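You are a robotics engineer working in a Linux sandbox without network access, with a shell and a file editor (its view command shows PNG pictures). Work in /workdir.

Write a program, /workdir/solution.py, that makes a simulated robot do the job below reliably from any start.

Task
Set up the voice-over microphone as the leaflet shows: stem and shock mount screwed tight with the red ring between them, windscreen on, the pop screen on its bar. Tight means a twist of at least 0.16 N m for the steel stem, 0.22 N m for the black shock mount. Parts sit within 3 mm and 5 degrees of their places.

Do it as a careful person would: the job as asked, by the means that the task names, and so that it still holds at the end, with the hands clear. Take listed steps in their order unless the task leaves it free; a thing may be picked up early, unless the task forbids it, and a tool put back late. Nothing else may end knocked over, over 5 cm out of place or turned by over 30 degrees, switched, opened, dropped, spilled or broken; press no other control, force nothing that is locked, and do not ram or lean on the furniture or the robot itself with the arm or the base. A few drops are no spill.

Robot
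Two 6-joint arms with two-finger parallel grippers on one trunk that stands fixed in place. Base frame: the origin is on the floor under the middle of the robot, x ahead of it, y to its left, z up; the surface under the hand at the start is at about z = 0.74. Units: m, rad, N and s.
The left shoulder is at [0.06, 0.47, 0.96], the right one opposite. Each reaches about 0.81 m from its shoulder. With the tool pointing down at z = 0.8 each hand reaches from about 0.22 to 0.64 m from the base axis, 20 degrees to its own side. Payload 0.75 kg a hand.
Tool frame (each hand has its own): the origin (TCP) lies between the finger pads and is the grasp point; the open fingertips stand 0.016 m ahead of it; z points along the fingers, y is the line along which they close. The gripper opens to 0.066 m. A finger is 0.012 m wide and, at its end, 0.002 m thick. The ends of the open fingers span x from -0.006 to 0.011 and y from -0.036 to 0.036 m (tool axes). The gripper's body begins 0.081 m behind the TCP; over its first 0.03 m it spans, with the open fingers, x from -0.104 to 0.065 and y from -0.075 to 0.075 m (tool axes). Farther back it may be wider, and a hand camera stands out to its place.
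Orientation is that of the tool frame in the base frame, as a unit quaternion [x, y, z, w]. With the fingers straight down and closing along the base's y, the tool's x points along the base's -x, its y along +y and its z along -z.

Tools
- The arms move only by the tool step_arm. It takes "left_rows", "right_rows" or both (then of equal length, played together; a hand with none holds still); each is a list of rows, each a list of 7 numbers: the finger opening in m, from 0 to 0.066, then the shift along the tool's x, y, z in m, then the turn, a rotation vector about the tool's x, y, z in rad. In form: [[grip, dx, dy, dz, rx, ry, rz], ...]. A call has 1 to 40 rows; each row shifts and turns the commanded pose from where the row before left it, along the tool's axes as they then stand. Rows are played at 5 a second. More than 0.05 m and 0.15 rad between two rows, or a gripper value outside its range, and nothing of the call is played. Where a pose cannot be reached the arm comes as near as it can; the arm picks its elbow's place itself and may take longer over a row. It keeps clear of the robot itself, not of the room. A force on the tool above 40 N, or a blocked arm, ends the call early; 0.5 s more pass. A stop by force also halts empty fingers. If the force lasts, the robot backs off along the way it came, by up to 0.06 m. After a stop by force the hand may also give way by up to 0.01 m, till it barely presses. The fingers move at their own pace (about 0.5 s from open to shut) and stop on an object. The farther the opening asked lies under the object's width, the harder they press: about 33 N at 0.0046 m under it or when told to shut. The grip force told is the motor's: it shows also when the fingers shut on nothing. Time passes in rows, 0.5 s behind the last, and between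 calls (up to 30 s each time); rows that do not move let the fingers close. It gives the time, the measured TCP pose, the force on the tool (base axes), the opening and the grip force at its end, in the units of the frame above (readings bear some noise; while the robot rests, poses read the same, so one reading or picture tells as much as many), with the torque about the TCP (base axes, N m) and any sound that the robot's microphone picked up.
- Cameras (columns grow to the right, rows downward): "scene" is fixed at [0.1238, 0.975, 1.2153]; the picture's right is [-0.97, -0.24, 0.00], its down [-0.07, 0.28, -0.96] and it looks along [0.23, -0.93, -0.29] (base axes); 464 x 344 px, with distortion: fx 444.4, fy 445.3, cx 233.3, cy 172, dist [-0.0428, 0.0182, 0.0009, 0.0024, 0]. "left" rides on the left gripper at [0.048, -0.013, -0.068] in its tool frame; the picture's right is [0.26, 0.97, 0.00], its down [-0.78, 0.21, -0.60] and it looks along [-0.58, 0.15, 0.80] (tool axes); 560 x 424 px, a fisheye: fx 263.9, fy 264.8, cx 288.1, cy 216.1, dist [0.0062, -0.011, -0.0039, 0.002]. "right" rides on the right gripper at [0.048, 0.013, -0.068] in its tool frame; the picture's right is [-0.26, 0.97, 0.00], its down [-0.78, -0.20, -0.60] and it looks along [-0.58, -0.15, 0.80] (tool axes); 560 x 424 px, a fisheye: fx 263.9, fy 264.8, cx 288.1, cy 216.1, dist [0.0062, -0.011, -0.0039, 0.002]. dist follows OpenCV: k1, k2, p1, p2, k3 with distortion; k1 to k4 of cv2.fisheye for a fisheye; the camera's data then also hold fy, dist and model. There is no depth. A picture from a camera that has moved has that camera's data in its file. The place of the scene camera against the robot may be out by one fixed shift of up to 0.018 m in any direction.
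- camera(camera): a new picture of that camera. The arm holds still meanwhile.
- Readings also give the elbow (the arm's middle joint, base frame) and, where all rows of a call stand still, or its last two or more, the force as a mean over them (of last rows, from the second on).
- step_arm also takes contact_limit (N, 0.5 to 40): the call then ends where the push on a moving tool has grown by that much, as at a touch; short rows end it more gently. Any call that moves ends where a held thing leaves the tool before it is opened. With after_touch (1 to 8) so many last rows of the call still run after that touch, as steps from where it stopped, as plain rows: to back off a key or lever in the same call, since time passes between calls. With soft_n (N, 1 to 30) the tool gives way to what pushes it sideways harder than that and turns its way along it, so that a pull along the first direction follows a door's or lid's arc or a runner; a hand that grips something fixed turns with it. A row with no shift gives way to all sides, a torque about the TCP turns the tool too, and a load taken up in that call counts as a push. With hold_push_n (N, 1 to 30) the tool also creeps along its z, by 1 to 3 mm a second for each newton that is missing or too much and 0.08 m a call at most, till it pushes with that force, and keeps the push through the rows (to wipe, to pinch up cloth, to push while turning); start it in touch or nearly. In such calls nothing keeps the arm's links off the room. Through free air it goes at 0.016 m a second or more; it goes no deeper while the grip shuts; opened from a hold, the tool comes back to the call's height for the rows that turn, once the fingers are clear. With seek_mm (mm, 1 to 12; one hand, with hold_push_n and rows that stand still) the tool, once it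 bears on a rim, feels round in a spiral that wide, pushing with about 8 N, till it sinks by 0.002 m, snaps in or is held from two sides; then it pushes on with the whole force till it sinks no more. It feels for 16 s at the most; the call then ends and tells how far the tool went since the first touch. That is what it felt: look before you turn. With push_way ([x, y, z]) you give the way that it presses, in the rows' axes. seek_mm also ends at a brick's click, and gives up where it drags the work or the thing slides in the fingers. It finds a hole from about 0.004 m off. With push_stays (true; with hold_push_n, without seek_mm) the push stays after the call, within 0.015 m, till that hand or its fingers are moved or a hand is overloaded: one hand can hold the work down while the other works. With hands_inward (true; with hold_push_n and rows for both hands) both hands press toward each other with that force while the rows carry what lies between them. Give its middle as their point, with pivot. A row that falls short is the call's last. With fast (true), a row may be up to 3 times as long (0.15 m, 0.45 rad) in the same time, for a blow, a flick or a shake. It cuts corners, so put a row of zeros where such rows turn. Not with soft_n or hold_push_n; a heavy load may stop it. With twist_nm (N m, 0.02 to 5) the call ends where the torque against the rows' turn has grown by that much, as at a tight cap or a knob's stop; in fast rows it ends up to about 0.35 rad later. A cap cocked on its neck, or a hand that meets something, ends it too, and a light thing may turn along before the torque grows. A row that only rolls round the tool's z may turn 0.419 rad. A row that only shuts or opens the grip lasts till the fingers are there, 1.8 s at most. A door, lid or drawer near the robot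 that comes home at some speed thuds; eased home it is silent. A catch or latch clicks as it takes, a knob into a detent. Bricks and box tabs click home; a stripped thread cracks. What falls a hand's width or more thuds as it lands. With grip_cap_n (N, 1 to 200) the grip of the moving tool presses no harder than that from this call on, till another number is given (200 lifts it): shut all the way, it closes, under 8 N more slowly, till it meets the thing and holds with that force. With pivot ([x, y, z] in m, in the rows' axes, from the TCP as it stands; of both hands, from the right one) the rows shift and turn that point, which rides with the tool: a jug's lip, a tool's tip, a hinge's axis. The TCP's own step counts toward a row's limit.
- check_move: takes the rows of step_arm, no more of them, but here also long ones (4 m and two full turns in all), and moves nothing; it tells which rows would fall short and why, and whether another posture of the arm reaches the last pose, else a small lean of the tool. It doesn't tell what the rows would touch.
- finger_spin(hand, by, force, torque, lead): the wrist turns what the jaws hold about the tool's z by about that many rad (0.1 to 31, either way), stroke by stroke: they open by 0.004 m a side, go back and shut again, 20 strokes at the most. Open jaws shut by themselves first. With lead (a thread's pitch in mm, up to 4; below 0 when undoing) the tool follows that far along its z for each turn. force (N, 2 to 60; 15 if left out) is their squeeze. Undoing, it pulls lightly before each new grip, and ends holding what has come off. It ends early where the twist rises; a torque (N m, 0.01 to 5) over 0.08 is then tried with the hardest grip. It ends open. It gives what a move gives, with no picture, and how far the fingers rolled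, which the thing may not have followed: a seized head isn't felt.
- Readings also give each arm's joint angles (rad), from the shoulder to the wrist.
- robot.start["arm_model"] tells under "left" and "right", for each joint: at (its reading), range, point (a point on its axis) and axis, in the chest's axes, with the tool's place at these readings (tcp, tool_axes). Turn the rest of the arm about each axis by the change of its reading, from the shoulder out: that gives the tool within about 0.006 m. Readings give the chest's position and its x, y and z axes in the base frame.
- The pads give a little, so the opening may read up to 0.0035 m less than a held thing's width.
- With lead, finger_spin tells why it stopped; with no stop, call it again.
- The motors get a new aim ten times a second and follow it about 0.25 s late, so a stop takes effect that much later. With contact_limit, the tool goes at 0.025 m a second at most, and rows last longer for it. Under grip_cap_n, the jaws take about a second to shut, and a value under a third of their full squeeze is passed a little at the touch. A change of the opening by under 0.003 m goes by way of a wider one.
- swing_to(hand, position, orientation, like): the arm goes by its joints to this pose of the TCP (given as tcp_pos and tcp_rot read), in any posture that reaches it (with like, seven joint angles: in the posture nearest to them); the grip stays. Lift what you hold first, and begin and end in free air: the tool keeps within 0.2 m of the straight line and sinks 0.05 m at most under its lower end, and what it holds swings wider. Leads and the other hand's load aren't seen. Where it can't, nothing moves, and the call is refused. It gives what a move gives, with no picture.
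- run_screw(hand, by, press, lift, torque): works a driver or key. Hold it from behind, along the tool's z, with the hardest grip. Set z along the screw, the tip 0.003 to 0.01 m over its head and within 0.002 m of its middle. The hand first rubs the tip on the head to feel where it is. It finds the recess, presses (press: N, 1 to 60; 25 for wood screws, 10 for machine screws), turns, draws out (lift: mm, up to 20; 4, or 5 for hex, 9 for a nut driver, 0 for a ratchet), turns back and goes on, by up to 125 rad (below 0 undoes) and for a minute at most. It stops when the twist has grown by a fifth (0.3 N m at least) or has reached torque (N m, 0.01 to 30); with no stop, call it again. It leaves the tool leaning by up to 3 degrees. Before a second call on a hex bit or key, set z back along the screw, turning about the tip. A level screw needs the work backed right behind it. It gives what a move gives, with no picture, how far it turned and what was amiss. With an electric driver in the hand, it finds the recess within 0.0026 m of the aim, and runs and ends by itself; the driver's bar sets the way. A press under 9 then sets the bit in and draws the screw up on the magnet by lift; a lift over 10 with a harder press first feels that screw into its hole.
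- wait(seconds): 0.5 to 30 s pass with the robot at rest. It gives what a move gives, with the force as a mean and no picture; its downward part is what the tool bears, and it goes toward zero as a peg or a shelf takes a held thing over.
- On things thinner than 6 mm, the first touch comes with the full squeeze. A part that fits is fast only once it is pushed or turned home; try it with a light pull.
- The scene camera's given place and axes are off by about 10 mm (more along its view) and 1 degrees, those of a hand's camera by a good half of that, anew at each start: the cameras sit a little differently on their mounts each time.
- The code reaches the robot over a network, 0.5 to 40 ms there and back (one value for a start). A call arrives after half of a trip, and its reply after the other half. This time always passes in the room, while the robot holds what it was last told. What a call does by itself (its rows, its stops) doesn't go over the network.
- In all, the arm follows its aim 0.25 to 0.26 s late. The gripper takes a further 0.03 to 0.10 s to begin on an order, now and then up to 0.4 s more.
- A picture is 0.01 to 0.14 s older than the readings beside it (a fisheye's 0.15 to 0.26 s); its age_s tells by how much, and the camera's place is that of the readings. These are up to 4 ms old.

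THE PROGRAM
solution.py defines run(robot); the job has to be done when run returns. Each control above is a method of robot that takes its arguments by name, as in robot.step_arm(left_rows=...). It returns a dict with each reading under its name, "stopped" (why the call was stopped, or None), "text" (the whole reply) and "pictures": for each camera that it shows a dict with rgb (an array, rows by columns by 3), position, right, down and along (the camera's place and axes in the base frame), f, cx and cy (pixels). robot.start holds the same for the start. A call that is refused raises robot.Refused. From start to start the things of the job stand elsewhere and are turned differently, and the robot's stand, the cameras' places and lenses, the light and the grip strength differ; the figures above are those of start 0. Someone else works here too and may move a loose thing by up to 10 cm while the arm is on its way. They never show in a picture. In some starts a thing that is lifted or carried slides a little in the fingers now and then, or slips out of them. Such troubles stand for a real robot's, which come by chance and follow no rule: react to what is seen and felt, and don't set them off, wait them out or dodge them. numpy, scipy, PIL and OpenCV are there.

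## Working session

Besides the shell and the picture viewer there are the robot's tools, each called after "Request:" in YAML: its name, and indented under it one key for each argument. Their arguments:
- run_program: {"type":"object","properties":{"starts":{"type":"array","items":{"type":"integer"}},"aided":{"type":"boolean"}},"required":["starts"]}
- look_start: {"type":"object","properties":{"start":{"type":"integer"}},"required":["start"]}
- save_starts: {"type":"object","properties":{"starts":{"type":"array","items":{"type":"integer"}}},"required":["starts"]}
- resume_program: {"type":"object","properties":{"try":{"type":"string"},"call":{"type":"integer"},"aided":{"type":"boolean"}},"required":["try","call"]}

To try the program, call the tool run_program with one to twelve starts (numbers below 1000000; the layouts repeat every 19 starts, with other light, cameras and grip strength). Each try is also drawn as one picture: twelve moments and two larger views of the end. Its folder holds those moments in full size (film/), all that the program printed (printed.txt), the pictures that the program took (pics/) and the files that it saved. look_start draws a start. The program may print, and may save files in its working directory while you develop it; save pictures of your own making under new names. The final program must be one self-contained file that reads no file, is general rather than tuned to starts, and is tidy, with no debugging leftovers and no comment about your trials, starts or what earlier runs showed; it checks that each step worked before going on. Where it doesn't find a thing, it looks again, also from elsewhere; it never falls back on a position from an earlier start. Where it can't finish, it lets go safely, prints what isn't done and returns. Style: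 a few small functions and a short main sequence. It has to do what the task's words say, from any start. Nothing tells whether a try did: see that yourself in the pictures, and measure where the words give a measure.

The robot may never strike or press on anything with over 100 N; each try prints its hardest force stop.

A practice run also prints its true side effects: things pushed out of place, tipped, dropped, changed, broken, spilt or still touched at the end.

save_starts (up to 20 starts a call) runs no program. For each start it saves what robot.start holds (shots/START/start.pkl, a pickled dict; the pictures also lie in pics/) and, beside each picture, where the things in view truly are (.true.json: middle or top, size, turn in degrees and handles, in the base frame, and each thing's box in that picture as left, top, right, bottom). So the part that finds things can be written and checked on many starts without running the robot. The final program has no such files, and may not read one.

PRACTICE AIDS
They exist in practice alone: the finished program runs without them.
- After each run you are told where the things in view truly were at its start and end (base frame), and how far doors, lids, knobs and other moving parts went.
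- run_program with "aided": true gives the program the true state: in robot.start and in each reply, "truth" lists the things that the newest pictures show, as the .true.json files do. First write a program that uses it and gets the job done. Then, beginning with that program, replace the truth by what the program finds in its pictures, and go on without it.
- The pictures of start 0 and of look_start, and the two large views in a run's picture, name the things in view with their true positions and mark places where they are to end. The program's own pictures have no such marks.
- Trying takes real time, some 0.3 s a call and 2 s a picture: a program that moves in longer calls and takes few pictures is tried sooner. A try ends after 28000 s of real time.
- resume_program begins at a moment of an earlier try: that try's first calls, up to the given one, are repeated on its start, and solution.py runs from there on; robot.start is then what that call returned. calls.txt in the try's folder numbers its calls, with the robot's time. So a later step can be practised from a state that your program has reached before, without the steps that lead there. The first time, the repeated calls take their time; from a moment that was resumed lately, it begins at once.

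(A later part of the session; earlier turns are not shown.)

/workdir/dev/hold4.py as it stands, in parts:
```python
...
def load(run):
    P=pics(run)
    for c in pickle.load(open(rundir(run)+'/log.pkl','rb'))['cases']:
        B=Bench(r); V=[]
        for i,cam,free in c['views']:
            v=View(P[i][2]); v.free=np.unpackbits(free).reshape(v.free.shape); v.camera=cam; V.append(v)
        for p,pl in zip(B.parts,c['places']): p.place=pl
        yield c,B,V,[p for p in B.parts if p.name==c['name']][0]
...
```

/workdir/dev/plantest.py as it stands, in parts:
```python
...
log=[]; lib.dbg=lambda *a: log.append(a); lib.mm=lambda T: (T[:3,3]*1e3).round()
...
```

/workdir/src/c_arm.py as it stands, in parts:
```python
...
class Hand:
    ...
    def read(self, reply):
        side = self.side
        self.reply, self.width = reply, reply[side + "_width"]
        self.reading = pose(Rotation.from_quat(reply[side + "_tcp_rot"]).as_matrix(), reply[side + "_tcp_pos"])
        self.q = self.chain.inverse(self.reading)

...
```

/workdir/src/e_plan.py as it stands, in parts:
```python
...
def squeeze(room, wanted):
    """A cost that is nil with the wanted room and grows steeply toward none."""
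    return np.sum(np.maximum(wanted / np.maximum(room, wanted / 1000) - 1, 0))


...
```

```bash
cd /workdir; cat src/c_arm.py src/d_bench.py
```

```text
# ---------------------------------------------------------------- arms

OPEN = 0.066
PAD, PINCH = shift(0.003, 0, 0.010), shift(0.005, 0, 0.015)
UPPER, CRANK, FORE, HAND = 0.3, 0.05955, 0.3, 0.1998
BOARD_TOP = 0.749


class Chain:
    """The six joints of one arm."""

    def __init__(self, start, side):
        self.sign = start["arm_model"][side]["axis"][0][2]
        self.shoulder = np.add(start["chest position"], start["arm_model"][side]["point"][1])

    def links(self, q):
        steps = [shift(*self.shoulder) @ turn("z", self.sign * q[0]), turn("y", q[1]),
                 shift(CRANK, 0, UPPER) @ turn("y", q[2]), shift(z=FORE) @ turn("z", self.sign * q[3]),
                 turn("y", q[4]), shift(z=HAND) @ turn("z", self.sign * q[5])]
        return list(itertools.accumulate(steps, np.matmul))

    def forward(self, q):
        return self.links(q)[-1]

    def inverse(self, T):
        w, upper = T[:3, 3] - HAND * T[:3, 2] - self.shoulder, np.hypot(UPPER, CRANK)
        d = min(length(w), upper + FORE - 1e-4)
        heading, pitch = np.arctan2(w[1], w[0]), np.arctan2(length(w[:2]), w[2])
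        a = pitch - np.arccos((upper ** 2 + d * d - FORE ** 2) / (2 * upper * d)) - np.arctan2(CRANK, UPPER)
        b = pitch + np.arccos((FORE ** 2 + d * d - upper ** 2) / (2 * FORE * d))
        M = (turn("z", heading) @ turn("y", b)).T @ T
        return np.array([self.sign * heading, a, b - a, self.sign * np.arctan2(M[1, 2], M[0, 2]),
                         np.arccos(np.clip(M[2, 2], -1, 1)), self.sign * np.arctan2(M[2, 1], -M[2, 0])])


def loads(q):
    """How strongly the arm's weight bears on shoulder, elbow and wrist."""
    upper, fore, hand = np.sin([q[1] + 0.2, q[1] + q[2], q[1] + q[2] + q[4] * np.cos(q[3])])
    return np.array([upper + fore / 2, fore + hand / 3, hand])


class Calibration:
    """A Kalman filter for where the fingers truly are against the foot at given joint readings.

    Its state: the board's place and heading (4), the foot's shift on it (3), joint offsets (6),
    the sag of three joints (3), the fingers' offset on the wrist (6), and a remainder (6) that
    holds only near the last picture's place.
    """
    SPREAD = np.r_[0.03, 0.03, 0.004, 0.05, 0.0005, 0.0005, 0.004, [0.02] * 3, [0.05] * 3, [0.006] * 3,
                   0.001, 0.001, 0.002, [0.007] * 3, [0.0007] * 3, [0.002] * 3]

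    def __init__(self, chain, x, y, heading):
        self.chain, self.last = chain, np.zeros(6)
        self.state = np.r_[x, y, BOARD_TOP, heading, np.zeros(24)]
        self.cov = np.diag(self.SPREAD ** 2)

    def terms(self, q, s):
        foot = shift(*s[:3]) @ turn("z", s[3]) @ shift(*s[4:6]) @ turn("z", s[6])
        return foot, s[7:13] + np.insert(s[13:16] * loads(q), [0, 2, 3], 0), twist(s[16:22] + s[22:])

    @property
    def base(self):
        """The robot's base frame as seen from the foot."""
        return inv(self.terms(self.last, self.state)[0])

    def tool(self, q, state=None):
        foot, offsets, fingers = self.terms(q, self.state if state is None else state)
        return inv(foot) @ self.chain.forward(q + offsets) @ fingers

    def joints(self, T):
        foot, offsets, fingers = self.terms(self.last, self.state)
        q = self.chain.inverse(foot @ T @ inv(fingers))
        return q - self.terms(q - offsets, self.state)[1]

    def doubt_foot(self):
        """Allows for the foot, and the board under it, having been nudged."""
        self.cov[:7, :7] += np.diag(np.r_[0.0002, 0.0002, 0, 0.0005, self.SPREAD[4:7]] ** 2)

    def arrive(self, q):
        keep = np.exp(-0.02 - length((q - self.last) * [4, 4, 3, 1, 1, 1]))
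        fade = np.r_[np.ones(22), np.full(6, keep)]
        self.state, self.last = self.state * fade, q
        self.cov = self.cov * np.outer(fade, fade) + np.diag(self.SPREAD ** 2 * (1 - fade ** 2))

    def correct(self, mount, view, solids, blockers, on_foot):
        """Fits solids that stand on the foot or on the board, and learns from it if they fit."""
        used = np.r_[np.ones(4), np.full(3, on_foot), np.ones(21)]
        camera, *nudged = (self.tool(self.last, used * (self.state + 1e-5 * e)) @ mount for e in np.eye(29, 28, -1))
        A = np.array([untwist(camera @ inv(T)) for T in nudged]).T * 1e5
        sight, fit = (view, lambda eye: outline(solids, eye, blockers), inv(camera)), None
        for doubt in (0, 2, 6):
            wider = self.cov + np.diag((doubt * self.SPREAD * np.repeat([0.05, 1, 0.1, 1], [4, 3, 15, 6])) ** 2)
            trial = Fit([sight], np.linalg.cholesky(A @ wider @ A.T))
            if not fit or trial.share > max(fit.share + 0.1, 0.85):
                fit, cov = trial, wider
            if fit.share > 0.85 or fit.count < 60:
                break
        if fit.share > 0.7:
            gain = cov @ A.T @ np.linalg.inv(fit.spread).T
            self.state = self.state + gain @ fit.u
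            self.cov = cov - gain @ (np.eye(6) - np.linalg.inv(np.eye(6) + fit.info)) @ gain.T
        return fit


def stance(heading, tilt):
    """The tool pointing down, then leant forward by `tilt` toward `heading` (degrees)."""
    return turn("z", np.radians(heading)) @ turn("y", np.radians(180 - tilt))


def between(A, B, step, angle):
    """Evenly spaced poses on the straight way from A to B, without A."""
    d = untwist(inv(A) @ B)
    n = int(max(length(d[:3]) / step, length(d[3:]) / angle)) + 1
    return [A @ twist(d * (i + 1) / n) for i in range(n)]


class Hand:
    """One arm with its gripper and camera. It may carry a `load`, whose pose in the tool is `hold`."""

    def __init__(self, robot, side):
        self.robot, self.side, self.chain = robot, side, Chain(robot.start, side)
        self.outward = np.sign(self.chain.shoulder[1])
        self.read(robot.start)
        self.aim, self.grip, self.way = self.reading, OPEN, np.zeros(6)
        self.mount = inv(self.reading) @ View(robot.start["pictures"][side]).told
        self.calibration = Calibration(self.chain, 0, 0, 0)
        self.rest = shift(0.36, 0.45 * self.outward, 1.08) @ stance(-15 * self.outward, 0)
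        self.load = self.hold = self.origin = self.goal = None

    def read(self, reply):
        side = self.side
        self.reply, self.width = reply, reply[side + "_width"]
        self.reading = pose(Rotation.from_quat(reply[side + "_tcp_rot"]).as_matrix(), reply[side + "_tcp_pos"])
        self.q = self.chain.inverse(self.reading)

    @property
    def tool(self):
        return self.calibration.tool(self.q)

    @property
    def parked(self):
        return length((self.reading - self.rest)[:3, 3]) < 0.06

    def swing(self, aim):
        turned = Rotation.from_matrix(aim[:3, :3]).as_quat()
        self.read(self.robot.swing_to(hand=self.side, position=aim[:3, 3].tolist(), orientation=turned.tolist()))
        self.aim = aim

    def play(self, aims):
        """Sends the commanded pose through these poses of the base frame."""
        aims = [T for A, B in zip([self.aim] + aims, aims) for T in between(A, B, 0.048, 0.145)]
        for i in range(0, len(aims), 40):
            part = [self.aim] + aims[i:i + 40]
            rows = [[self.grip, *untwist(inv(A) @ B).tolist()] for A, B in zip(part, part[1:])]
            self.read(self.robot.step_arm(**{self.side + "_rows": rows}))
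            self.aim = self.reading if self.reply["stopped"] or "commanded pose" in self.reply["text"] else part[-1]
            if self.load and not self.holds(self.load):
                part, self.load = self.load, None
                part.lose()
                raise Failed(f"the {part.name} has slipped out of the fingers")
            if self.reply["stopped"]:
                raise Failed(f"the {self.side} arm has stopped: {self.reply['stopped']}")
        if self.load:
            self.load.place = self.tool @ self.hold

    def lead(self, q):
        """How far the joints' commands must lie beyond q, against their sag and their friction."""
        shoulder, elbow, wrist = loads(q)
        sag = np.array([0, 4 + 13 * shoulder, 2 + 8 * elbow + 5 * wrist, 0, 2 * wrist, 0])
        friction = np.array([2.7, 2 + 11.3 * shoulder, 8.3, 3.5, 4, 3.3])
        return (self.way * friction - sag) / 1000

    def move(self, *poses, step=0.025, angle=0.11, learn=0.0, onward=False):
        """Moves straight through the poses, and learns a share of what the joints then lack.

        The way begins where the hand is or, if it goes `onward`, where it was last sent.
        """
        start, self.goal = self.goal if onward else self.tool, poses[-1]
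        aims, q = [], self.calibration.joints(start)
        for T in [T for A, B in zip((start,) + poses, poses) for T in between(A, B, step, angle)]:
            last, q = q, self.calibration.joints(T)
            self.way = np.clip(self.way + (q - last) / 0.0005, -1, 1)
            aims.append(self.chain.forward(q + self.lead(q)))
        self.play(aims)
        if learn:
            learn = max(learn, 1 - 0.0012 / (length((self.tool - poses[-1])[:3, 3]) + 1e-6))
            self.aim = self.chain.forward(q + self.lead(q) + learn * (self.q - q))

    def set_grip(self, width):
        self.grip = min(width, OPEN)
        self.play([self.aim])

    def holds(self, part):
        return min(part.widths) - 0.004 - 0.004 * part.round < self.width < max(part.widths) + 0.003

    def shut(self, part):
        self.set_grip(0)
        if not self.holds(part):
            raise Failed(f"the fingers have missed the {part.name}")

    def picture(self):
        self.read(self.robot.wait(seconds=0.5))
        return View(self.robot.camera(camera=self.side)["pictures"][self.side])


# ---------------------------------------------------------------- what is where

def find_board(hand, view):
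    """The board's rough place and heading in the base frame."""
    guesses = grid(np.arange(0.26, 0.64, 0.008), np.arange(-0.26, 0.2, 0.008), np.radians(np.arange(-18, 19, 3)))
    camera = inv(hand.reading @ hand.mount)
    poses = np.array([camera @ shift(x, y, BOARD_TOP) @ turn("z", a) for x, y, a in guesses])
    score = sum(scan(view, colour, outline(solids, np.array([0, 0, 1.0]))[::5], poses, 9)
                for colour, solids in (("wood", [BOARD, FOOT[0]]), ("dark", FOOT[:1])))
    return guesses[score.argmax()]


class Bench:
    """The two hands and what they know about the parts."""

    def __init__(self, robot):
        self.hands = [Hand(robot, "left"), Hand(robot, "right")]
        self.parts, self.random = kit(), np.random.default_rng(0)

    def solids(self, without=None):
        parts = [part for part in self.parts if not without or part.name != without.name]
        return FOOT + HOLDERS + [solid for part in parts for solid in part.solids]

    def doubt_foot(self):
        for hand in self.hands:
            hand.calibration.doubt_foot()

    def partner(self, hand):
        return next(other for other in self.hands if other is not hand)

    def look(self, hand):
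        """Takes a picture and places the hand by the firm things in it."""
        view, other = hand.picture(), self.partner(hand)
        view.mask_fingers(hand.mount, hand.width)
        if not other.parked:
            view.mask_fingers(inv(other.tool) @ hand.tool @ hand.mount, other.width)
        firm = FOOT + [s for part in self.parts if part.seated and part.thread for s in part.solids]
        rest = [s for part in self.parts if not (part.seated and part.thread) for s in part.solids]
        correct = functools.partial(hand.calibration.correct, hand.mount, view)
        hand.calibration.arrive(hand.q)
        foot = correct(firm, HOLDERS + rest, on_foot=True)
        board = correct([BOARD] + HOLDERS, firm + rest, on_foot=False)
        if foot.share <= 0.7 < board.share:
            foot = correct(firm, HOLDERS + rest, on_foot=True)
        if foot.count > 100 and foot.share < 0.35:
            raise Failed("the foot is not seen where it should be")
        view.camera, view.sure = hand.tool @ hand.mount, max(foot.share, board.share) > 0.7
        return view

    def views(self):
        return [self.look(hand) for hand in self.hands if not hand.parked]

    def follow(self, hand):
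        """Places a load anew in the fingers. It may have crept, swung or slid down, if that fits clearly better."""
        views, best = self.views(), None
        case(self, hand, views)
        spreads = [1, 1, 1, 8, 15, 8], [3, 1, 3, 12, 70, 12], [8, 1, 8, 30, 250, 12]
        for drop, spread in itertools.product(np.arange(0, 0.03, 0.007), spreads):
            fit = self.fit(views, hand.load, shift(z=-drop) @ hand.tool @ hand.hold, spread, hand.tool @ PINCH)
            if not best or (fit.share > 0.6 and fit.merit > best.merit + 0.07):
                best = fit
        if best.share < 0.55:
            raise Failed(f"the {hand.load.name} is not seen as it should lie in the fingers")
        hand.hold, hand.load.place = inv(hand.tool) @ best.place, best.place

    def confirm(self, part, doubt):
        """Makes sure that a loose part is still within some mm of where it was seen, and places it more exactly."""
        fit = self.fit(self.views(), part, part.place, [doubt, doubt, 0.2, 0, 0, 5 * doubt])
        if fit.share < 0.55:
            raise Failed(f"the {part.name} is no longer where it was")
        part.place = fit.place

    def fit(self, views, part, place, spread, frame=None):
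        """Fits a part near a place, from which it may be off by `spread` (mm, mrad) about its middle or a frame."""
        frame = pose(p=(place @ part.middle)[:3, 3]) if frame is None else frame
        shape, others = placed(part.shape, inv(frame) @ place), placed(self.solids(part), inv(frame))
        sights = [(view, lambda eye: outline(shape, eye, others), inv(view.camera) @ frame) for view in views]
        fit = Fit(sights, np.diag(spread)[:, np.array(spread) > 0] / 1000)
        fit.place = frame @ fit.change @ inv(frame) @ place
        return fit


def floor(spots):
    """The height of what lies under these spots."""
    return np.max([np.where((abs(spots) < solid.hi[:2]).all(1), solid.hi[2], -1) for solid in FLOORS], axis=0)


def rests(part, leans, step):
    """The poses in which a part rests on level ground with its middle over the origin, a step of degrees apart."""
    for about_x, about_y in leans:
        tipped = turn("x", np.radians(about_x)) @ turn("y", np.radians(about_y))
        reach = 180 if abs(tipped[2, 2]) < 0.9 else 0 if part.round else 90
        for yaw in range(-reach, reach + 1, step):
            T = turn("z", np.radians(yaw)) @ tipped @ inv(part.middle)
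            yield shift(z=-at(T, part.points)[:, 2].min()) @ T


def likely_places(bench, views, part, colour, tiles, leans):
    """The free places, within squares of 8 cm, at which the views look most like the part."""
    places, scores = [], []
    for corner, rest in itertools.product(tiles, rests(part, leans, 6 if len(leans) > 1 else 15)):
        spots = corner + grid(*[np.arange(20) * 0.004] * 2)
        spots = np.c_[spots, floor(spots)]
        poses = np.tile(rest, (len(spots), 1, 1))
        poses[:, :3, 3] += spots
        score = 0
        for view in views:
            E = outline(part.shape, at(inv(poses[210]), view.camera[:3, 3])[0])
            score += scan(view, colour, E[::1 + len(E) // 40], inv(view.camera) @ poses, 2.7)
        room = np.min([solid.distance(spots + [0, 0, 0.012]) for solid in bench.solids(part)], axis=0)
        places.append(poses)
        scores.append(score * (room > 0.005))
    places, scores = np.concatenate(places), np.concatenate(scores)
    for _ in range(8 + 8 * len(leans)):
        best = places[scores.argmax()]
        scores[length(places[:, :3, 3] - best[:3, 3]) < 0.018] = 0
        yield best


def guesses(bench, views, part):
    """Groups of places to try: where the part was or is kept, standing anywhere, or fallen near where it was."""
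    holder = {"microphone": MIC_HOLDER, "bar": BAR_HOLDER}.get(part.name)
    yield [T for T in (part.last_seen, holder) if T is not None]
    yield likely_places(bench, views, part, part.colour, 0.08 * grid(range(-2, 2), range(-4, 5)) - [0.04, 0], [(0, 0)])
    if part.last_seen is not None:
        tiles = 0.08 * grid(range(-2, 2), range(-2, 2)) + part.last_seen[:2, 3]
        yield likely_places(bench, views, part, "any", tiles, [(0, 0), *part.lying])


def locate(bench, views, part):
    """A part's place in the views, level or propped on something. None if it is not seen."""
    best, found = 0.6, None
    for places in guesses(bench, views, part):
        for guess, propped in itertools.product(places, (0, 1)):
            fit = bench.fit(views, part, guess, [5, 5, 8 * propped, 100 * propped, 100 * propped, 100])
            share = fit.share * fit.count / (fit.count + 15) - 0.06 * propped
            dbg('match', part.name, round(share, 2), mm(fit.place), fit.count)
            if share > best:
                best, found = share, fit.place
            if best > 0.88 and lean(found) < 20:
                break
        if best > 0.78:
            break
    return found
```

```bash
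cd /workdir; cat src/e_plan.py src/f_skills.py src/z_main.py
```

```text
# ---------------------------------------------------------------- ways

# The gripper behind its fingers, as balls (x, y, z, radius) in the tool's frame.
BODY = np.array([[55, 13, -78, 20], [55, -13, -78, 20], [-85, 0, -117, 32], [-45, 0, -125, 25],
                 *([0, y, -97, 23] for y in range(-54, 55, 18)), *([0, 0, z, 40] for z in range(-210, -129, 27))]) / 1000
TILTS = range(0, 61, 10)


def fingers(width):
    """Both fingers as balls."""
    balls = []
    for z in np.r_[0.015, 0.010, 0.004, np.arange(-0.004, -0.08, -0.011)]:
        x0, x1, y0, y1 = (np.interp(-z, -FINGER_SLICES[:, 4], c) for c in FINGER_SLICES.T[:4])
        r, y = (y1 - y0) / 2, (y0 + y1 + width) / 2
        balls.append(grid(np.linspace(x0 + r, x1 - r, 3), [y, -y], [z], [r]))
    return np.vstack(balls)


def clearance(poses, balls, solids):
    points, radii = at(np.array(poses), balls[:, :3]).reshape(-1, 3), np.tile(balls[:, 3], len(poses))
    return min((solid.distance(points) - radii).min() for solid in solids)


def squeeze(room, wanted):
    """A cost that is nil with the wanted room and grows steeply toward none."""
    return np.sum(np.maximum(wanted / np.maximum(room, wanted / 1000) - 1, 0))


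def strain(hand, T):
    """How near a pose brings the arm to being stretched, to a straight wrist or to a joint's end."""
    q = hand.calibration.joints(T)
    return squeeze(np.r_[q[2] - 0.5, 3 - q[2], 2.95 - abs(q[[3, 5]]), q[4] - 0.12, 2.15 - q[4]], 0.4) + abs(q[5]) / 4


def crowding(bench, hand, poses, part):
    """How near the open hand comes to things in these poses, where it is to handle a part."""
    others = bench.solids(part) + [LEAFLET, ROBOT_STAND.moved(hand.calibration.base)]
    close, balls = part.solids + FLOORS, fingers(opening(part))
    return (squeeze(clearance(poses, BODY, others + close), 0.02) + squeeze(clearance(poses, balls, others), 0.008)
            + squeeze(clearance(poses[:1], balls, close), 0.0005))


def grasp(part, heading, tilt):
    """The tool's pose in a part's frame."""
    return shift(z=part.height) @ stance(heading, tilt) @ shift(z=part.deeper) @ inv(PAD)


def opening(part):
    return min(np.mean(part.widths) + 0.02, OPEN)


def behind(T):
    """The pose from which the open hand goes in to a grasp, and to which it withdraws."""
    return shift(z=0.015) @ T @ shift(z=-0.025)


def grip_pose(part, grip):
    """The tool's pose on a part, raised a little if the fingertips would touch what the part lies on."""
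    T = part.place @ grip
    return shift(z=np.clip(0.0006 - clearance([T], fingers(opening(part)), FLOORS), 0, 0.0055)) @ T


def grasp_cost(bench, hand, part, grip):
    T = part.place @ grip
    cost = max(strain(hand, T), strain(hand, shift(z=0.07) @ T)) + (180 - lean(T)) / 60 + 5 * abs(T[2, 1])
    if cost > 50 or lean(T) < 85:
        return np.inf
    T = grip_pose(part, grip)
    return cost + crowding(bench, hand, [T] + [shift(z=0.025 * i) @ behind(T) for i in range(7)], part)


def grasps(bench, part, place, tilts):
    """The costs of the grasps that a part allows at a place, by hand, heading and tilt."""
    part, headings = replace(part, place=place), range(-180, 180, 15 if part.round else 90)
    costs = {(hand, *angles): grasp_cost(bench, hand, part, grasp(part, *angles))
             for hand, *angles in itertools.product(bench.hands, headings, tilts)}
    return {option: cost for option, cost in costs.items() if cost < 50}


def transfers(part, place, take, put):
    """The ways to move a part with one grasp: cost, hand, grasp, and the part's place turned to suit that grasp."""
    return [(take[hand, a, tilt] + put[hand, b, tilt] + abs(a - b) / 200 * (lean(place) < 20),
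             hand, grasp(part, b, tilt), place @ turn("z", np.radians(a - b)))
            for hand, a, tilt in take for b in (range(-180, 180, 15) if part.round else [a]) if (hand, b, tilt) in put]


def plan_grasp(bench, part):
    """The hand and the grasp that take a part to its seat, also one that has fallen over."""
    places, tilts = [part.place], TILTS
    if lean(part.place) > 20:
        flips = "xyz" if part.reversible else "" if part.round else "z"
        places += [part.place @ part.middle @ turn(axis, np.pi) @ inv(part.middle) for axis in flips]
        tilts = range(0, 91, 10)
    put = grasps(bench, part, part.seat, tilts)
    options = [way for place in places for way in transfers(part, place, grasps(bench, part, place, tilts), put)]
    if not options:
        raise Failed(f"no hand can get at the {part.name}")
    cost, hand, grip, part.place = min(options, key=lambda option: option[0])
    dbg('plan', part.name, round(cost, 2), hand.side, [round(180 - lean(grip)), round(np.degrees(np.arctan2(-grip[0, 1], grip[1, 1]))), round(180 - lean(part.place @ grip))])
    return hand, grip


def travel(bench, hand, goal):
    """Goes up, across at the least height that is clear, and down to the goal."""
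    start, balls = hand.tool, np.vstack([BODY, fingers(hand.width)])
    if hand.load:
        corners = at(hand.hold, hand.load.points[::4])
        balls = np.vstack([balls, np.c_[corners, np.zeros(len(corners))]])
    solids, ways = bench.solids(hand.load) + [BOARD, LEAFLET], []
    for level in min(start[2, 3], goal[2, 3]) + np.arange(0, 0.36, 0.02):
        A, B = (shift(z=max(level - T[2, 3], 0)) @ T for T in (start, goal))
        a, b = hand.calibration.joints(A), hand.calibration.joints(B)
        n = int(max(length((B - A)[:3, 3]) / 0.024, abs(b - a).max() / 0.1)) + 2
        way = [pose(hand.calibration.tool(q)[:3, :3], p)
               for q, p in zip(np.linspace(a, b, n), np.linspace(A[:3, 3], B[:3, 3], n))]
        cost = squeeze(clearance(way, balls, solids), 0.025) + min(max(strain(hand, T) for T in way) / 20, 5)
        ways.append((cost + 3 * level, way))
        if cost == 0:
            break
    cost, way = min(ways, key=lambda option: option[0])
    dbg('travel', hand.side, round(cost, 2), mm(way[0])[:3], mm(way[-1])[:3], mm(goal)[:3])
    if cost > 10:
        raise Failed(f"the {hand.side} hand's way is blocked")
    hand.move(*way, goal, learn=0.4)


# ---------------------------------------------------------------- skills

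def park(bench, hand):
    if not hand.parked:
        travel(bench, hand, hand.calibration.base @ hand.rest)


def bring(bench, hand, goal):
    """Sends the other hand aside and this one to the goal."""
    park(bench, bench.partner(hand))
    travel(bench, hand, goal)


def wake(bench, hand):
    """Finds a hand's camera on its fingers, and the board under the hand, from one place or another."""
    told = hand.mount
    for x, y, heading in ((0.38, 0.14, -25), (0.4, 0.19, -5), (0.3, 0.08, -50), (0.45, 0.22, -40)):
        with contextlib.suppress(Failed):
            hand.move(shift(x, y * hand.outward - 0.04, 0.28) @ stance(heading * hand.outward, -5), learn=0.3)
            views, widths = [], []
            for width in (0.045, OPEN):
                hand.set_grip(width)
                views.append(hand.picture())
                widths.append(hand.width)
            hand.mount = find_mount(views, widths, told)
            views[1].mask_fingers(hand.mount, hand.width)
            hand.calibration = Calibration(hand.chain, *find_board(hand, views[1]))
            if bench.look(hand).sure:
                return
        hand.calibration = Calibration(hand.chain, 0, 0, 0)
    raise Failed("the parts board is not found")


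def viewpoint(bench, hand, x, y, heading, tilt):
    """A free pose within easy reach, near the wanted one, from which a hand looks at a spot."""
    options = []
    for swing, more, height in itertools.product((-30, 0, 30), (0, 10, 20, 30), (0.22, 0.28, 0.34)):
        T = shift(x, y) @ stance(heading + swing, tilt + more) @ shift(z=-height / np.cos(np.radians(tilt + more)))
        room = clearance([T], np.vstack([BODY, fingers(OPEN)]), bench.solids() + [LEAFLET])
        options.append((strain(hand, T) + squeeze(room, 0.04) + abs(swing) / 60 + more / 30 + 8 * height, T))
    return min(options, key=lambda option: option[0])[1]


def survey(bench):
    """Looks over the board from several sides, each time from others, and finds all parts that are not fitted yet."""
    views = []
    for hand in bench.hands:
        hand.grip = OPEN
        for sight in ([-0.05, 0.14, -10, 0], [0.03, 0.16, 25, 10], [-0.03, 0.1, -70, 20]):
            x, y, heading, tilt = sight + bench.random.uniform(-1, 1, 4) * [0.02, 0.03, 15, 0]
            bring(bench, hand, viewpoint(bench, hand, x, y * hand.outward, heading * hand.outward, tilt))
            views.append(bench.look(hand))
    for part in bench.parts[::-1]:
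        if not part.seated:
            part.lose()
            part.place = locate(bench, views, part)
            dbg('found', part.name, None if part.place is None else mm(part.place), truth(None, part.name))


def home_in(hand, via, goal, tolerance, tip=np.eye(4), tries=6):
    """Repeats the same short way to the goal until the tip comes to rest within the tolerance."""
    for _ in range(tries):
        hand.move(via, goal, step=0.007, learn=0.55)
        miss = ((hand.tool - goal) @ tip)[:3, 3]
        dbg('home', (miss * 1e3).round(1), np.degrees(untwist(hand.tool @ inv(goal))[3:]).round(1))
        if length(miss * [1, 1, 0.6]) < tolerance:
            return True
    return False


def pick(bench, hand, part, grip):
    hand.grip = opening(part)
    bring(bench, hand, shift(z=0.03) @ behind(grip_pose(part, grip)))
    bench.confirm(part, 4)
    hand.move(behind(grip_pose(part, grip)), step=0.007)
    bench.confirm(part, 1)
    for _ in range(4):
        arrived = home_in(hand, behind(grip_pose(part, grip)), grip_pose(part, grip), 0.0015, tries=1)
        bench.confirm(part, 1)
        if arrived:
            break
    st(hand, 'at', part)
    hand.shut(part)
    hand.load, hand.hold, hand.origin = part, inv(hand.tool) @ part.place, part.place
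    st(hand, 'shut', part)


def over(hand, rise, aside=(0, 0), cant=(0, 0)):
    """The tool's pose that holds its load so far above its seat, upright or with its top canted aside."""
    return shift(*aside, rise) @ hand.load.seat @ twist([0, 0, 0, -cant[1], cant[0], 0]) @ inv(hand.hold)


def rise(hand):
    return (hand.tool @ hand.hold)[2, 3] - hand.load.seat[2, 3]


def enter(hand, aside):
    """Lowers the load on its seat's mouth and slides it lightly about; True if it sank in.

    A part with square edges is canted, so that one corner finds the opening first.
    """
    part, way = hand.load, np.array([1, -hand.outward])
    if part.round:
        cant, slide = (0, 0), [0.0003 * max(i - 2, 0) * np.array([np.cos(i), np.sin(i)]) for i in range(14)]
    else:
        cant, end = (0.07 * way, 0.0035) if part.name == "bar" else (-0.1 * way, 0.009)
        slide = way * np.vstack([np.linspace([-0.0025, -0.004], [end, end], 9), [0, 0]])
    home_in(hand, *(over(hand, part.depth + z, aside + slide[0], cant) for z in (0.02, 0.004)), 0.0015, hand.hold, 3)
    for spot in slide:
        hand.move(over(hand, min(rise(hand), part.depth + 0.001) - 0.0035, aside + spot, cant), step=0.0025)
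        dbg('  slide', mm(inv(part.seat) @ shift(z=-part.depth) @ hand.tool @ hand.hold)[:3], hand.reply[hand.side + '_force'])
        if rise(hand) < part.depth - (0.003 if part.thread else 0.004):
            return True
    return False


def feed(hand):
    """Lowers the load step by step until it bears."""
    reach = 0.004
    while reach < 0.007 and rise(hand) > -0.006:
        before = rise(hand)
        hand.move(over(hand, before - reach), step=0.003, angle=0.03)
        dbg('  feed', mm(inv(hand.load.seat) @ hand.tool @ hand.hold)[:3], hand.reply[hand.side + '_force'])
        reach = 0.004 if rise(hand) < before - 0.0015 else reach + 0.002


def settle(hand):
    """Takes the push off a load that bears, and brings it back to the middle of its seat's play."""
    bottom = rise(hand)
    if not hand.load.thread:
        home_in(hand, over(hand, bottom + 0.006), over(hand, bottom + 0.0005), 0.0012, hand.hold, 4)


def watch(bench, hand, part):
    """Takes an idle hand's camera to where it sees a part's seat from the side."""
    travel(bench, hand, viewpoint(bench, hand, part.seat[0, 3], 0.03 * hand.outward, -80 * hand.outward, 40))


def insert(bench, hand):
    """Lifts the load, carries it to its seat and lowers it in, under the eyes of both cameras."""
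    part = hand.load
    hand.move(shift(z=0.04) @ hand.tool, step=0.006, learn=0.7)
    st(hand, 'lifted', part)
    bring(bench, hand, over(hand, part.depth + 0.03))
    watch(bench, bench.partner(hand), part)
    for aside in np.array([[0, 0], [0, 0], [-2, 0], [2, 0], [0, -2], [0, 2], [0, 0]]) / 1000:
        bench.follow(hand); st(hand, 'over', part)
        if enter(hand, aside):
            feed(hand)
            bench.follow(hand); st(hand, 'fed', part)
            if rise(hand) < part.thread + 0.003:
                return
        hand.move(shift(z=part.depth + 0.025 - rise(hand)) @ hand.tool, step=0.005, learn=0.5)
    raise Failed(f"the {part.name} does not go into its seat")


def release(hand, width):
    hand.load = None
    hand.move(hand.tool)
    hand.set_grip(width)
    hand.move(behind(hand.tool), step=0.008)


def put_back(bench, hand):
    """Sets a hand's load down where it was taken from."""
    part, hand.load = hand.load, replace(hand.load, seat=hand.origin)
    part.place = hand.origin
    bring(bench, hand, over(hand, part.depth + 0.025))
    enter(hand, np.zeros(2))
    feed(hand)


def clear_hands(bench):
    """Lets go and takes both hands back to where they wait, as far as that works."""
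    for hand in sorted(bench.hands, key=lambda hand: hand.parked):
        with contextlib.suppress(Failed):
            if hand.load:
                put_back(bench, hand)
        with contextlib.suppress(Failed):
            if not hand.parked:
                release(hand, max(hand.grip, hand.width + 0.02 * (hand.grip == 0)))
                hand.move(shift(z=max(0.2 - hand.tool[2, 3], 0)) @ hand.tool, learn=0.5)
        with contextlib.suppress(Failed):
            park(bench, hand)


def inspect(bench, part):
    """Makes sure that a part that was let go stands on its seat, and gives its height above it."""
    guess = shift(z=np.clip(part.place[2, 3] - part.seat[2, 3], 0, part.thread)) @ part.seat
    fit = bench.fit(bench.views(), part, guess, [0.3, 0.3, 1.5, 2, 2, 0] if part.thread else [2, 2, 2, 20, 20, 20])
    part.place = fit.place
    st(bench.hands[int(bench.hands[0].parked)], 'gap', part)
    if fit.share < 0.55 or not part.sits():
        raise Failed(f"the {part.name} is not seen on its seat")
    return part.place[2, 3] - part.seat[2, 3]


def put_on(bench, part):
    """Takes a part to its seat and lets it go. One that only leans in its seat is set upright there."""
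    hand, grip = plan_grasp(bench, part)
    pick(bench, hand, part, grip)
    if part.sits(0.012, 8) and not part.thread:
        watch(bench, bench.partner(hand), part)
        bench.follow(hand); st(hand, 'over', part)
    else:
        insert(bench, hand)
    settle(hand)
    release(hand, opening(part))
    bench.doubt_foot()
    inspect(bench, part)


def plan_strokes(bench, part):
    """The hand that screws a part down, and the poses of its clockwise stroke."""
    options = []
    for hand, tilt in itertools.product(bench.hands, TILTS):
        poses = [part.seat @ shift(z=part.knurl) @ stance(heading, tilt) @ inv(PAD) for heading in range(-135, 136, 15)]
        costs = [strain(hand, T) + crowding(bench, hand, [T, behind(T)], part) for T in poses]
        options += [(max(costs[i:j + 1]) + tilt / 60 + 8 / (j - i), hand, poses[i:j + 1][::-1])
                    for j in range(len(costs)) for i in range(max(j - 10, 0), j)]
    cost, hand, arc = min(options, key=lambda option: option[0])
    dbg('strokes', round(cost, 2), hand.side, len(arc), 180 - lean(arc[0]), mm(arc[0]))
    return hand, arc


def torque(hand, part):
    """The torque on the hand about a part's axis."""
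    lever = (hand.tool - part.seat)[:3, 3]
    return (hand.reply[hand.side + "_wrist_torque"] + np.cross(lever, hand.reply[hand.side + "_force"]))[2]


def feel_stroke(hand, part, arc):
    """Turns along the arc in small steps and yields the torque after each."""
    for T in [T for A, B in zip(arc, arc[1:]) for T in between(A, B, 1, 0.07)]:
        hand.move(T, onward=True)
        yield torque(hand, part)


def snug(hand, part, arc, idle):
    """Turns until the part resists with its torque for a long way or with far more; False if it does not."""
    felt = [0] * 10
    for twisted, friction in zip(feel_stroke(hand, part, arc), idle):
        felt.append(twisted - friction)
        dbg('  snug', round(felt[-1], 2), truth(hand, part.name))
        if felt[-1] > 0.45 or np.mean(felt[-10:]) > part.torque:
            return True
    return False


def tighten(bench, part):
    """Screws a part down stroke by stroke, until it lies on its seat and has proved tight twice."""
    hand, arc = plan_strokes(bench, part)
    hand.grip = opening(part)
    bring(bench, hand, behind(arc[0]))
    left, firm = inspect(bench, part), 0
    hand.move(shift(z=left) @ arc[0], step=0.007, learn=0.4)
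    idle = list(feel_stroke(hand, part, [shift(z=left) @ T for T in arc]))
    for _ in range(40):
        way = [shift(z=max(left, 0)) @ T for T in arc]
        reached = np.argmin([length(untwist(inv(T) @ hand.tool)) for T in way])
        hand.move(*way[reached::-1], step=0.007, angle=0.14, learn=0.4)
        dbg('miss', ((hand.tool - way[0])[:3, 3] * 1e3).round(1))
        if length((hand.tool - way[0])[:3, 3]) > 0.0025:
            home_in(hand, way[1], way[0], 0.002)
        hand.shut(part)
        if left > 0.001:
            hand.move(*way[1:], angle=0.14)
        else:
            firm = firm + 1 if snug(hand, part, way, idle) else 0
            dbg('firm', firm, truth(hand, 'stem'), truth(hand, 'foot'))
        hand.move(hand.tool)
        hand.set_grip(opening(part))
        bench.doubt_foot()
        left = inspect(bench, part)
        if firm == 2:
            return hand.move(behind(hand.tool), step=0.008)
    raise Failed(f"the {part.name} does not come tight")


# ---------------------------------------------------------------- the job

def assemble(bench, part):
    """Fits one part. After any trouble it clears the hands, looks again and starts over."""
    for attempt in range(6):
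        try:
            if attempt or any(other.place is None for other in bench.parts):
                survey(bench)
            if part.place is None:
                raise Failed(f"the {part.name} is not found")
            if not part.sits():
                put_on(bench, part)
            if part.thread:
                tighten(bench, part)
            part.place, part.seated = part.seat, True
            return print(f"The {part.name} is fitted.")
        except Failed as trouble:
            dbg('FAILED', trouble)
            print(f"Trouble: {trouble}.")
            clear_hands(bench)
    raise Failed(f"the {part.name} could not be fitted")


def run(robot):
    bench = Bench(robot)
    try:
        for hand in bench.hands:
            hand.swing(hand.rest)
        for hand in bench.hands:
            wake(bench, hand)
            park(bench, hand)
        for part in bench.parts:
            assemble(bench, part)
    except (Failed, robot.Refused) as trouble:
        print(f"Giving up: {trouble}.")
    clear_hands(bench)
    missing = [part.name for part in bench.parts if not part.seated]
    print("Not done: " + ", ".join(missing) + "." if missing else "The microphone is set up.")
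```

```bash
cd /workdir; ls shots | head -5; python3 -c "
import pickle
s=pickle.load(open('shots/0/start.pkl','rb'))
print(s['arm_model']['right'])
print(s.keys())
"; cat dev/plantest.py; cat dev/lib.py; grep -h "at its end" runs/*28*/*/calls.txt 2>/dev/null | head; ls runs | tail -15
```

```text
0
1
10
11
12
{'at': [0.69167, 0.06178, 0.0, 1.40324, 0.00052, 1.69245, 0.68766], 'range': [[-3.05433, 3.05433], [-1.81514, 1.22173], [0.0, 0.0], [0.03491, 3.10669], [-3.05433, 3.05433], [-1.8326, 2.19911], [-3.05433, 3.05433]], 'point': [[0.06, -0.47, -0.048], [0.06, -0.47, 0.0], [0.06, -0.47, 0.0], [0.12, -0.4203, 0.2958], [0.2732, -0.2934, 0.3169], [0.3498, -0.23, 0.3275], [0.3485, -0.231, 0.2227]], 'axis': [[0.0, 0.0, 1.0], [-0.6379, 0.7702, 0.0], [0.0, 0.0, 0.0], [-0.6379, 0.7702, 0.0], [0.7658, 0.6343, 0.1057], [-0.6379, 0.7701, 0.0006], [-0.0125, -0.0096, -0.9999]], 'slides': [False, False, False, False, False, False, False], 'tcp': [0.3474, -0.2319, 0.1277], 'tool_axes': [[-0.9999, -0.0032, 0.0117], [-0.0033, 0.9999, -0.0096], [-0.0117, -0.0096, -0.9999]]}
dict_keys(['stopped', 'text', 'time_s', 'left_tcp_pos', 'left_tcp_rot', 'left_force', 'left_wrist_torque', 'left_width', 'left_grasp_force', 'left_joint angles', 'left_elbow', 'right_tcp_pos', 'right_tcp_rot', 'right_force', 'right_wrist_torque', 'right_width', 'right_grasp_force', 'right_joint angles', 'right_elbow', 'chest position', 'chest axes', 'pictures', 'arm_model'])
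from lib import *
import lib
log=[]; lib.dbg=lambda *a: log.append(a); lib.mm=lambda T: (T[:3,3]*1e3).round()
r=type('R',(),{})(); r.start=pickle.load(open('../shots/1/start.pkl','rb'))
home={'stem':(-.07,.11),'ring':(-.07,.19),'shock mount':(.045,.15),'microphone':(.06,-.115),'windscreen':(.05,-.195),'bar':(-.07,-.11),'pop screen':(-.06,-.185)}
def mk(o):
    B=Bench(r)
    for H in B.hands: H.calibration=Calibration(H.chain,o[0],o[1],0)
    for p in B.parts: p.place=shift(*home[p.name])
    return B
def normal(o):
    B=mk(o); out=[]; t0=time.time()
    for p in B.parts:
        try: plan_grasp(B,p); l=log[-1]; out.append(f"{l[1][:4]} {l[3][0]}{l[4][:2]}{l[2]}".replace(', ',','))
        except Failed as e: out.append(str(e))
        p.place=p.seat
    return f"{o} "+' | '.join(out)+f' {time.time()-t0:.0f}s'
def fallen(o):
    out=[]
    for name,spot,al in (('shock mount',(.04,.128),60),):
        B=mk(o); i=list(home).index(name); part=B.parts[i]; s=''
        for p in B.parts[:i]: p.place=p.seat
        for T in list(rests(part,[(0,al)],30))[:-1]:
            part.place=shift(*spot)@T
            try: plan_grasp(B,part); s+=f"{log[-1][2]:3.0f}{log[-1][3][0]}{log[-1][4][0]:<2}"
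            except Failed: s+='  -   '
        out.append(s)
    return f"{o[0]:.3f} {o[1]:+.2f} "+' | '.join(out)
from multiprocessing import Pool
if __name__=='__main__':
  with Pool(2) as p:
    for o in p.imap(eval(sys.argv[1]),[(x,y) for x in (.365,.465,.515) for y in (-.13,-.08,.02)]): print(o)
import glob,pickle,json,sys,time
for _f in sorted(glob.glob('/workdir/src/[a-y]_*.py')): exec(compile(open(_f).read(),_f,'exec'))
from show import *
np.set_printoptions(linewidth=200,suppress=True)
def overlay(view,TE,sc=1.5,mask=True):
    im=gam(np.clip(view.rgb[:,:,::-1],0,255))
    if mask: im[cv2.morphologyEx(view.free,cv2.MORPH_GRADIENT,np.ones((2,2)))>0]=(255,0,255)
    im=cv2.resize(im,None,fx=sc,fy=sc,interpolation=cv2.INTER_CUBIC)
    for (T,E),col in zip(TE,[(0,255,0),(0,255,255),(255,255,0),(0,0,255),(255,0,0)]*3):
        for p in view.project(at(T,E[:,:3])): cv2.circle(im,tuple((((p+.5)*sc-.5)*16).astype(int).tolist()),12,col,-1,cv2.LINE_AA,4)
    return im[::-1,::-1].copy()
def toolpose(d,side): return pose(Rotation.from_quat(d[side+'_tcp_rot']).as_matrix(),d[side+'_tcp_pos'])
027_start245
027_start246
027_start247
028_start248
028_start249
028_start250
028_start251
028_start252
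028_start253
028_start254
028_start255
028_start256
028_start257
028_start258
028_start259
```

```bash
cd /workdir; grep -l "at its end" runs/028*/* 2>/dev/null; grep -h "at its end" runs/028_start257/dbg.txt | cut -c1-400 | head -5; grep -E "plan|strokes" runs/028_start257/dbg.txt | cut -c1-200; cd dev; time python3 plantest.py normal
```

```text
runs/028_start257/dbg.txt
runs/028_start257/log.pkl
[394 p52 449s]   << step_arm right hand out of reach, approached as far as the arm can: row 12 (row 12: joint 2 at its end (1 is at the shoulder); short by 0.003 m and 0.0 rad)
[41 p11 62s] plan stem 0.79 right [20, 45, 20]
[76 p20 120s] strokes 2.3 right 6 20.0 [ 29.84  -0.58  85.42 -99.37 129.5   17.52]
[340 p39 381s] plan ring 1.96 right [40, 15, 40]
[383 p49 431s] plan shock mount 6.06 right [50, 0, 50]
[423 p60 483s] strokes 2.18 right 7 30.0 [  30.     -2.4   142.16 -110.4   110.4    29.58]
[639 p77 726s] plan microphone 1.21 right [30, 45, 30]
[681 p87 775s] plan windscreen 2.01 right [40, 45, 40]
[730 p97 838s] plan bar 2.14 right [40, 0, 40]
[771 p106 888s] plan pop screen 3.22 right [50, 90, 50]
(0.365, -0.13) stem r[0,60]0.07 | ring r[10,45]0.44 | shoc r[10,45]0.67 | micr r[0,45]0.06 | wind r[0,45]0.12 | bar r[40,0]2.64 | pop  r[40,90]7.29 8s
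(0.365, -0.08) stem r[0,60]0.07 | ring r[20,60]0.79 | shoc r[30,60]1.28 | micr r[0,45]0.27 | wind r[10,30]0.44 | bar r[40,0]2.6 | pop  r[40,90]6.97 7s
(0.365, 0.02) stem l[0,-60]0.35 | ring l[10,-45]0.9 | shoc l[10,-45]0.4 | micr r[20,60]1.07 | wind r[30,60]1.62 | bar r[40,0]2.51 | pop  r[50,90]4.46 7s
(0.465, -0.13) stem r[0,45]0.22 | ring r[20,45]0.79 | shoc r[30,45]1.19 | micr r[10,30]0.63 | wind r[20,45]0.95 | bar r[40,0]2.29 | pop  r[50,90]3.39 5s
(0.465, -0.08) stem r[10,45]0.73 | ring r[30,45]1.14 | shoc r[40,15]2.28 | micr r[20,45]0.77 | wind r[30,45]1.59 | bar r[40,0]2.24 | pop  r[50,90]3.26 5s
(0.465, 0.02) stem l[20,-45]0.93 | ring l[20,-45]1.53 | shoc l[30,-45]1.5 | micr r[40,60]1.85 | wind r[40,45]2.4 | bar r[40,0]2.16 | pop  r[50,90]3.16 4s
(0.515, -0.13) stem r[10,45]0.51 | ring r[30,45]1.16 | shoc r[40,60]1.97 | micr r[20,30]0.99 | wind r[30,45]1.63 | bar r[40,0]2.36 | pop  r[50,90]3.24 4s
(0.515, -0.08) stem r[20,45]0.79 | ring r[40,15]1.94 | shoc r[50,0]5.84 | micr r[30,45]1.19 | wind r[40,45]2.0 | bar r[40,0]2.17 | pop  r[50,90]3.2 4s
(0.515, 0.02) stem l[30,-45]1.52 | ring l[30,-45]1.85 | shoc l[40,-45]1.91 | micr r[50,60]2.58 | wind r[50,45]2.58 | bar r[40,0]2.25 | pop  r[50,90]3.1 4s
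real	0m25.905s
user	0m47.544s
sys	0m0.134s
```

```bash
cd /workdir; python3 - <<'E'
import re
p='src/e_plan.py'; s=open(p).read()
s=s.replace("""    return squeeze(np.r_[q[2] - 0.5, 3 - q[2], 2.95 - abs(q[[3, 5]]), q[4] - 0.12, 2.15 - q[4]], 0.4) + abs(q[5]) / 4
""","""    room = np.r_[3 * (1.2 - q[1]), q[2] - 0.5, 3 - q[2], 2.95 - abs(q[[3, 5]]), q[4] - 0.12, 2.15 - q[4]]
    return squeeze(room, 0.4) + abs(q[5]) / 4
""")
open(p,'w').write(s)
E
cd dev; python3 plantest.py normal | cut -c1-200; grep -B3 -A8 "at its end" ../runs/028_start257/dbg.txt | cut -c1-220; python3 - <<'E'
import pickle
L=pickle.load(open('/workdir/runs/028_start257/log.pkl','rb'))
print(type(L), len(L))
try:
    print(L.keys())
except Exception as e: print(L[0].keys() if hasattr(L[0],'keys') else L[0][:2])
E
```

```text
(0.365, -0.13) stem r[0,60]0.07 | ring r[10,45]0.44 | shoc r[10,45]0.67 | micr r[0,45]0.06 | wind r[0,45]0.12 | bar r[40,0]2.64 | pop  r[40,90]7.29 8s
(0.365, -0.08) stem r[0,60]0.07 | ring r[20,60]0.79 | shoc r[30,60]1.28 | micr r[0,45]0.27 | wind r[10,30]0.44 | bar r[40,0]2.6 | pop  r[40,90]6.97 7s
(0.365, 0.02) stem l[0,-60]0.35 | ring l[10,-45]0.9 | shoc l[10,-45]0.4 | micr r[20,60]1.07 | wind r[30,60]1.62 | bar r[40,0]2.51 | pop  r[50,90]4.46 6s
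(0.465, -0.13) stem r[0,45]0.22 | ring r[20,45]0.79 | shoc r[30,45]1.19 | micr r[10,30]0.63 | wind r[20,45]0.95 | bar r[40,0]2.29 | pop  r[50,90]3.39 5s
(0.465, -0.08) stem r[10,45]0.73 | ring r[30,45]1.14 | shoc l[50,-75]2.82 | micr r[20,45]0.77 | wind r[30,45]1.59 | bar r[40,0]2.24 | pop  r[50,90]3.26 5s
(0.465, 0.02) stem l[20,-45]0.93 | ring l[20,-45]1.53 | shoc l[30,-45]1.5 | micr r[40,60]1.85 | wind r[40,45]2.4 | bar r[40,0]2.16 | pop  r[50,90]3.16 4s
(0.515, -0.13) stem r[10,45]0.51 | ring r[30,45]1.16 | shoc r[40,60]2.59 | micr r[20,30]0.99 | wind r[30,45]1.63 | bar r[40,0]2.36 | pop  r[50,90]3.24 4s
(0.515, -0.08) stem r[20,45]0.79 | ring r[40,15]2.13 | shoc l[50,-45]6.72 | micr r[30,45]1.19 | wind r[40,45]2.0 | bar r[40,0]2.17 | pop  r[50,90]3.2 4s
(0.515, 0.02) stem l[30,-45]1.52 | ring l[30,-45]1.85 | shoc l[40,-45]1.91 | micr r[50,60]2.58 | wind r[50,45]2.58 | bar r[40,0]2.25 | pop  r[50,90]3.1 3s
[393 p52 446s]   fit correct: share 0.97 n 34 m 1.52 |u| 0.9 d [ 0.3 -0.2  0.4 -1.  -1.   0.1]
[393 p52 446s]   fit correct: share 0.00 n 0 m 0.00 |u| 0.0 d [0. 0. 0. 0. 0. 0.]
[393 p52 446s]   fit fit:shock mount share 0.97 n 113 m 1.40 |u| 0.2 d [ 0.  -0.2  0.   0.   0.   0. ]
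[394 p52 449s]   << step_arm right hand out of reach, approached as far as the arm can: row 12 (row 12: joint 2 at its end (1 is at the shoulder); short by 0.003 m and 0.0 rad)
[394 p52 449s] home [-1.  -0.2  2.8] [ 0.4  0.  -0.1]
[396 p53 450s]   fit correct: share 0.00 n 0 m 0.00 |u| 0.0 d [0. 0. 0. 0. 0. 0.]
[396 p53 450s]   fit correct: share 1.00 n 36 m 1.57 |u| 0.4 d [-0.  -0.  -0.1  0.4 -0.2 -0.1]
[396 p53 450s]   fit correct: share 0.00 n 0 m 0.00 |u| 0.0 d [0. 0. 0. 0. 0. 0.]
[396 p53 450s]   fit fit:shock mount share 0.98 n 107 m 1.42 |u| 0.3 d [-0.1 -0.1 -0.1  0.   0.   0. ]
[397 p53 453s] home [-1.2 -0.5  0.8] [-0.  -0.2  0. ]
[399 p54 454s]   fit correct: share 0.00 n 0 m 0.00 |u| 0.0 d [0. 0. 0. 0. 0. 0.]
[399 p54 454s]   fit correct: share 0.91 n 35 m 1.41 |u| 1.0 d [ 0.   0.   0.2  0.1 -0.3  0. ]
<class 'dict'> 5
dict_keys(['calls', 'fits', 'cases', 'npic', 't'])
```

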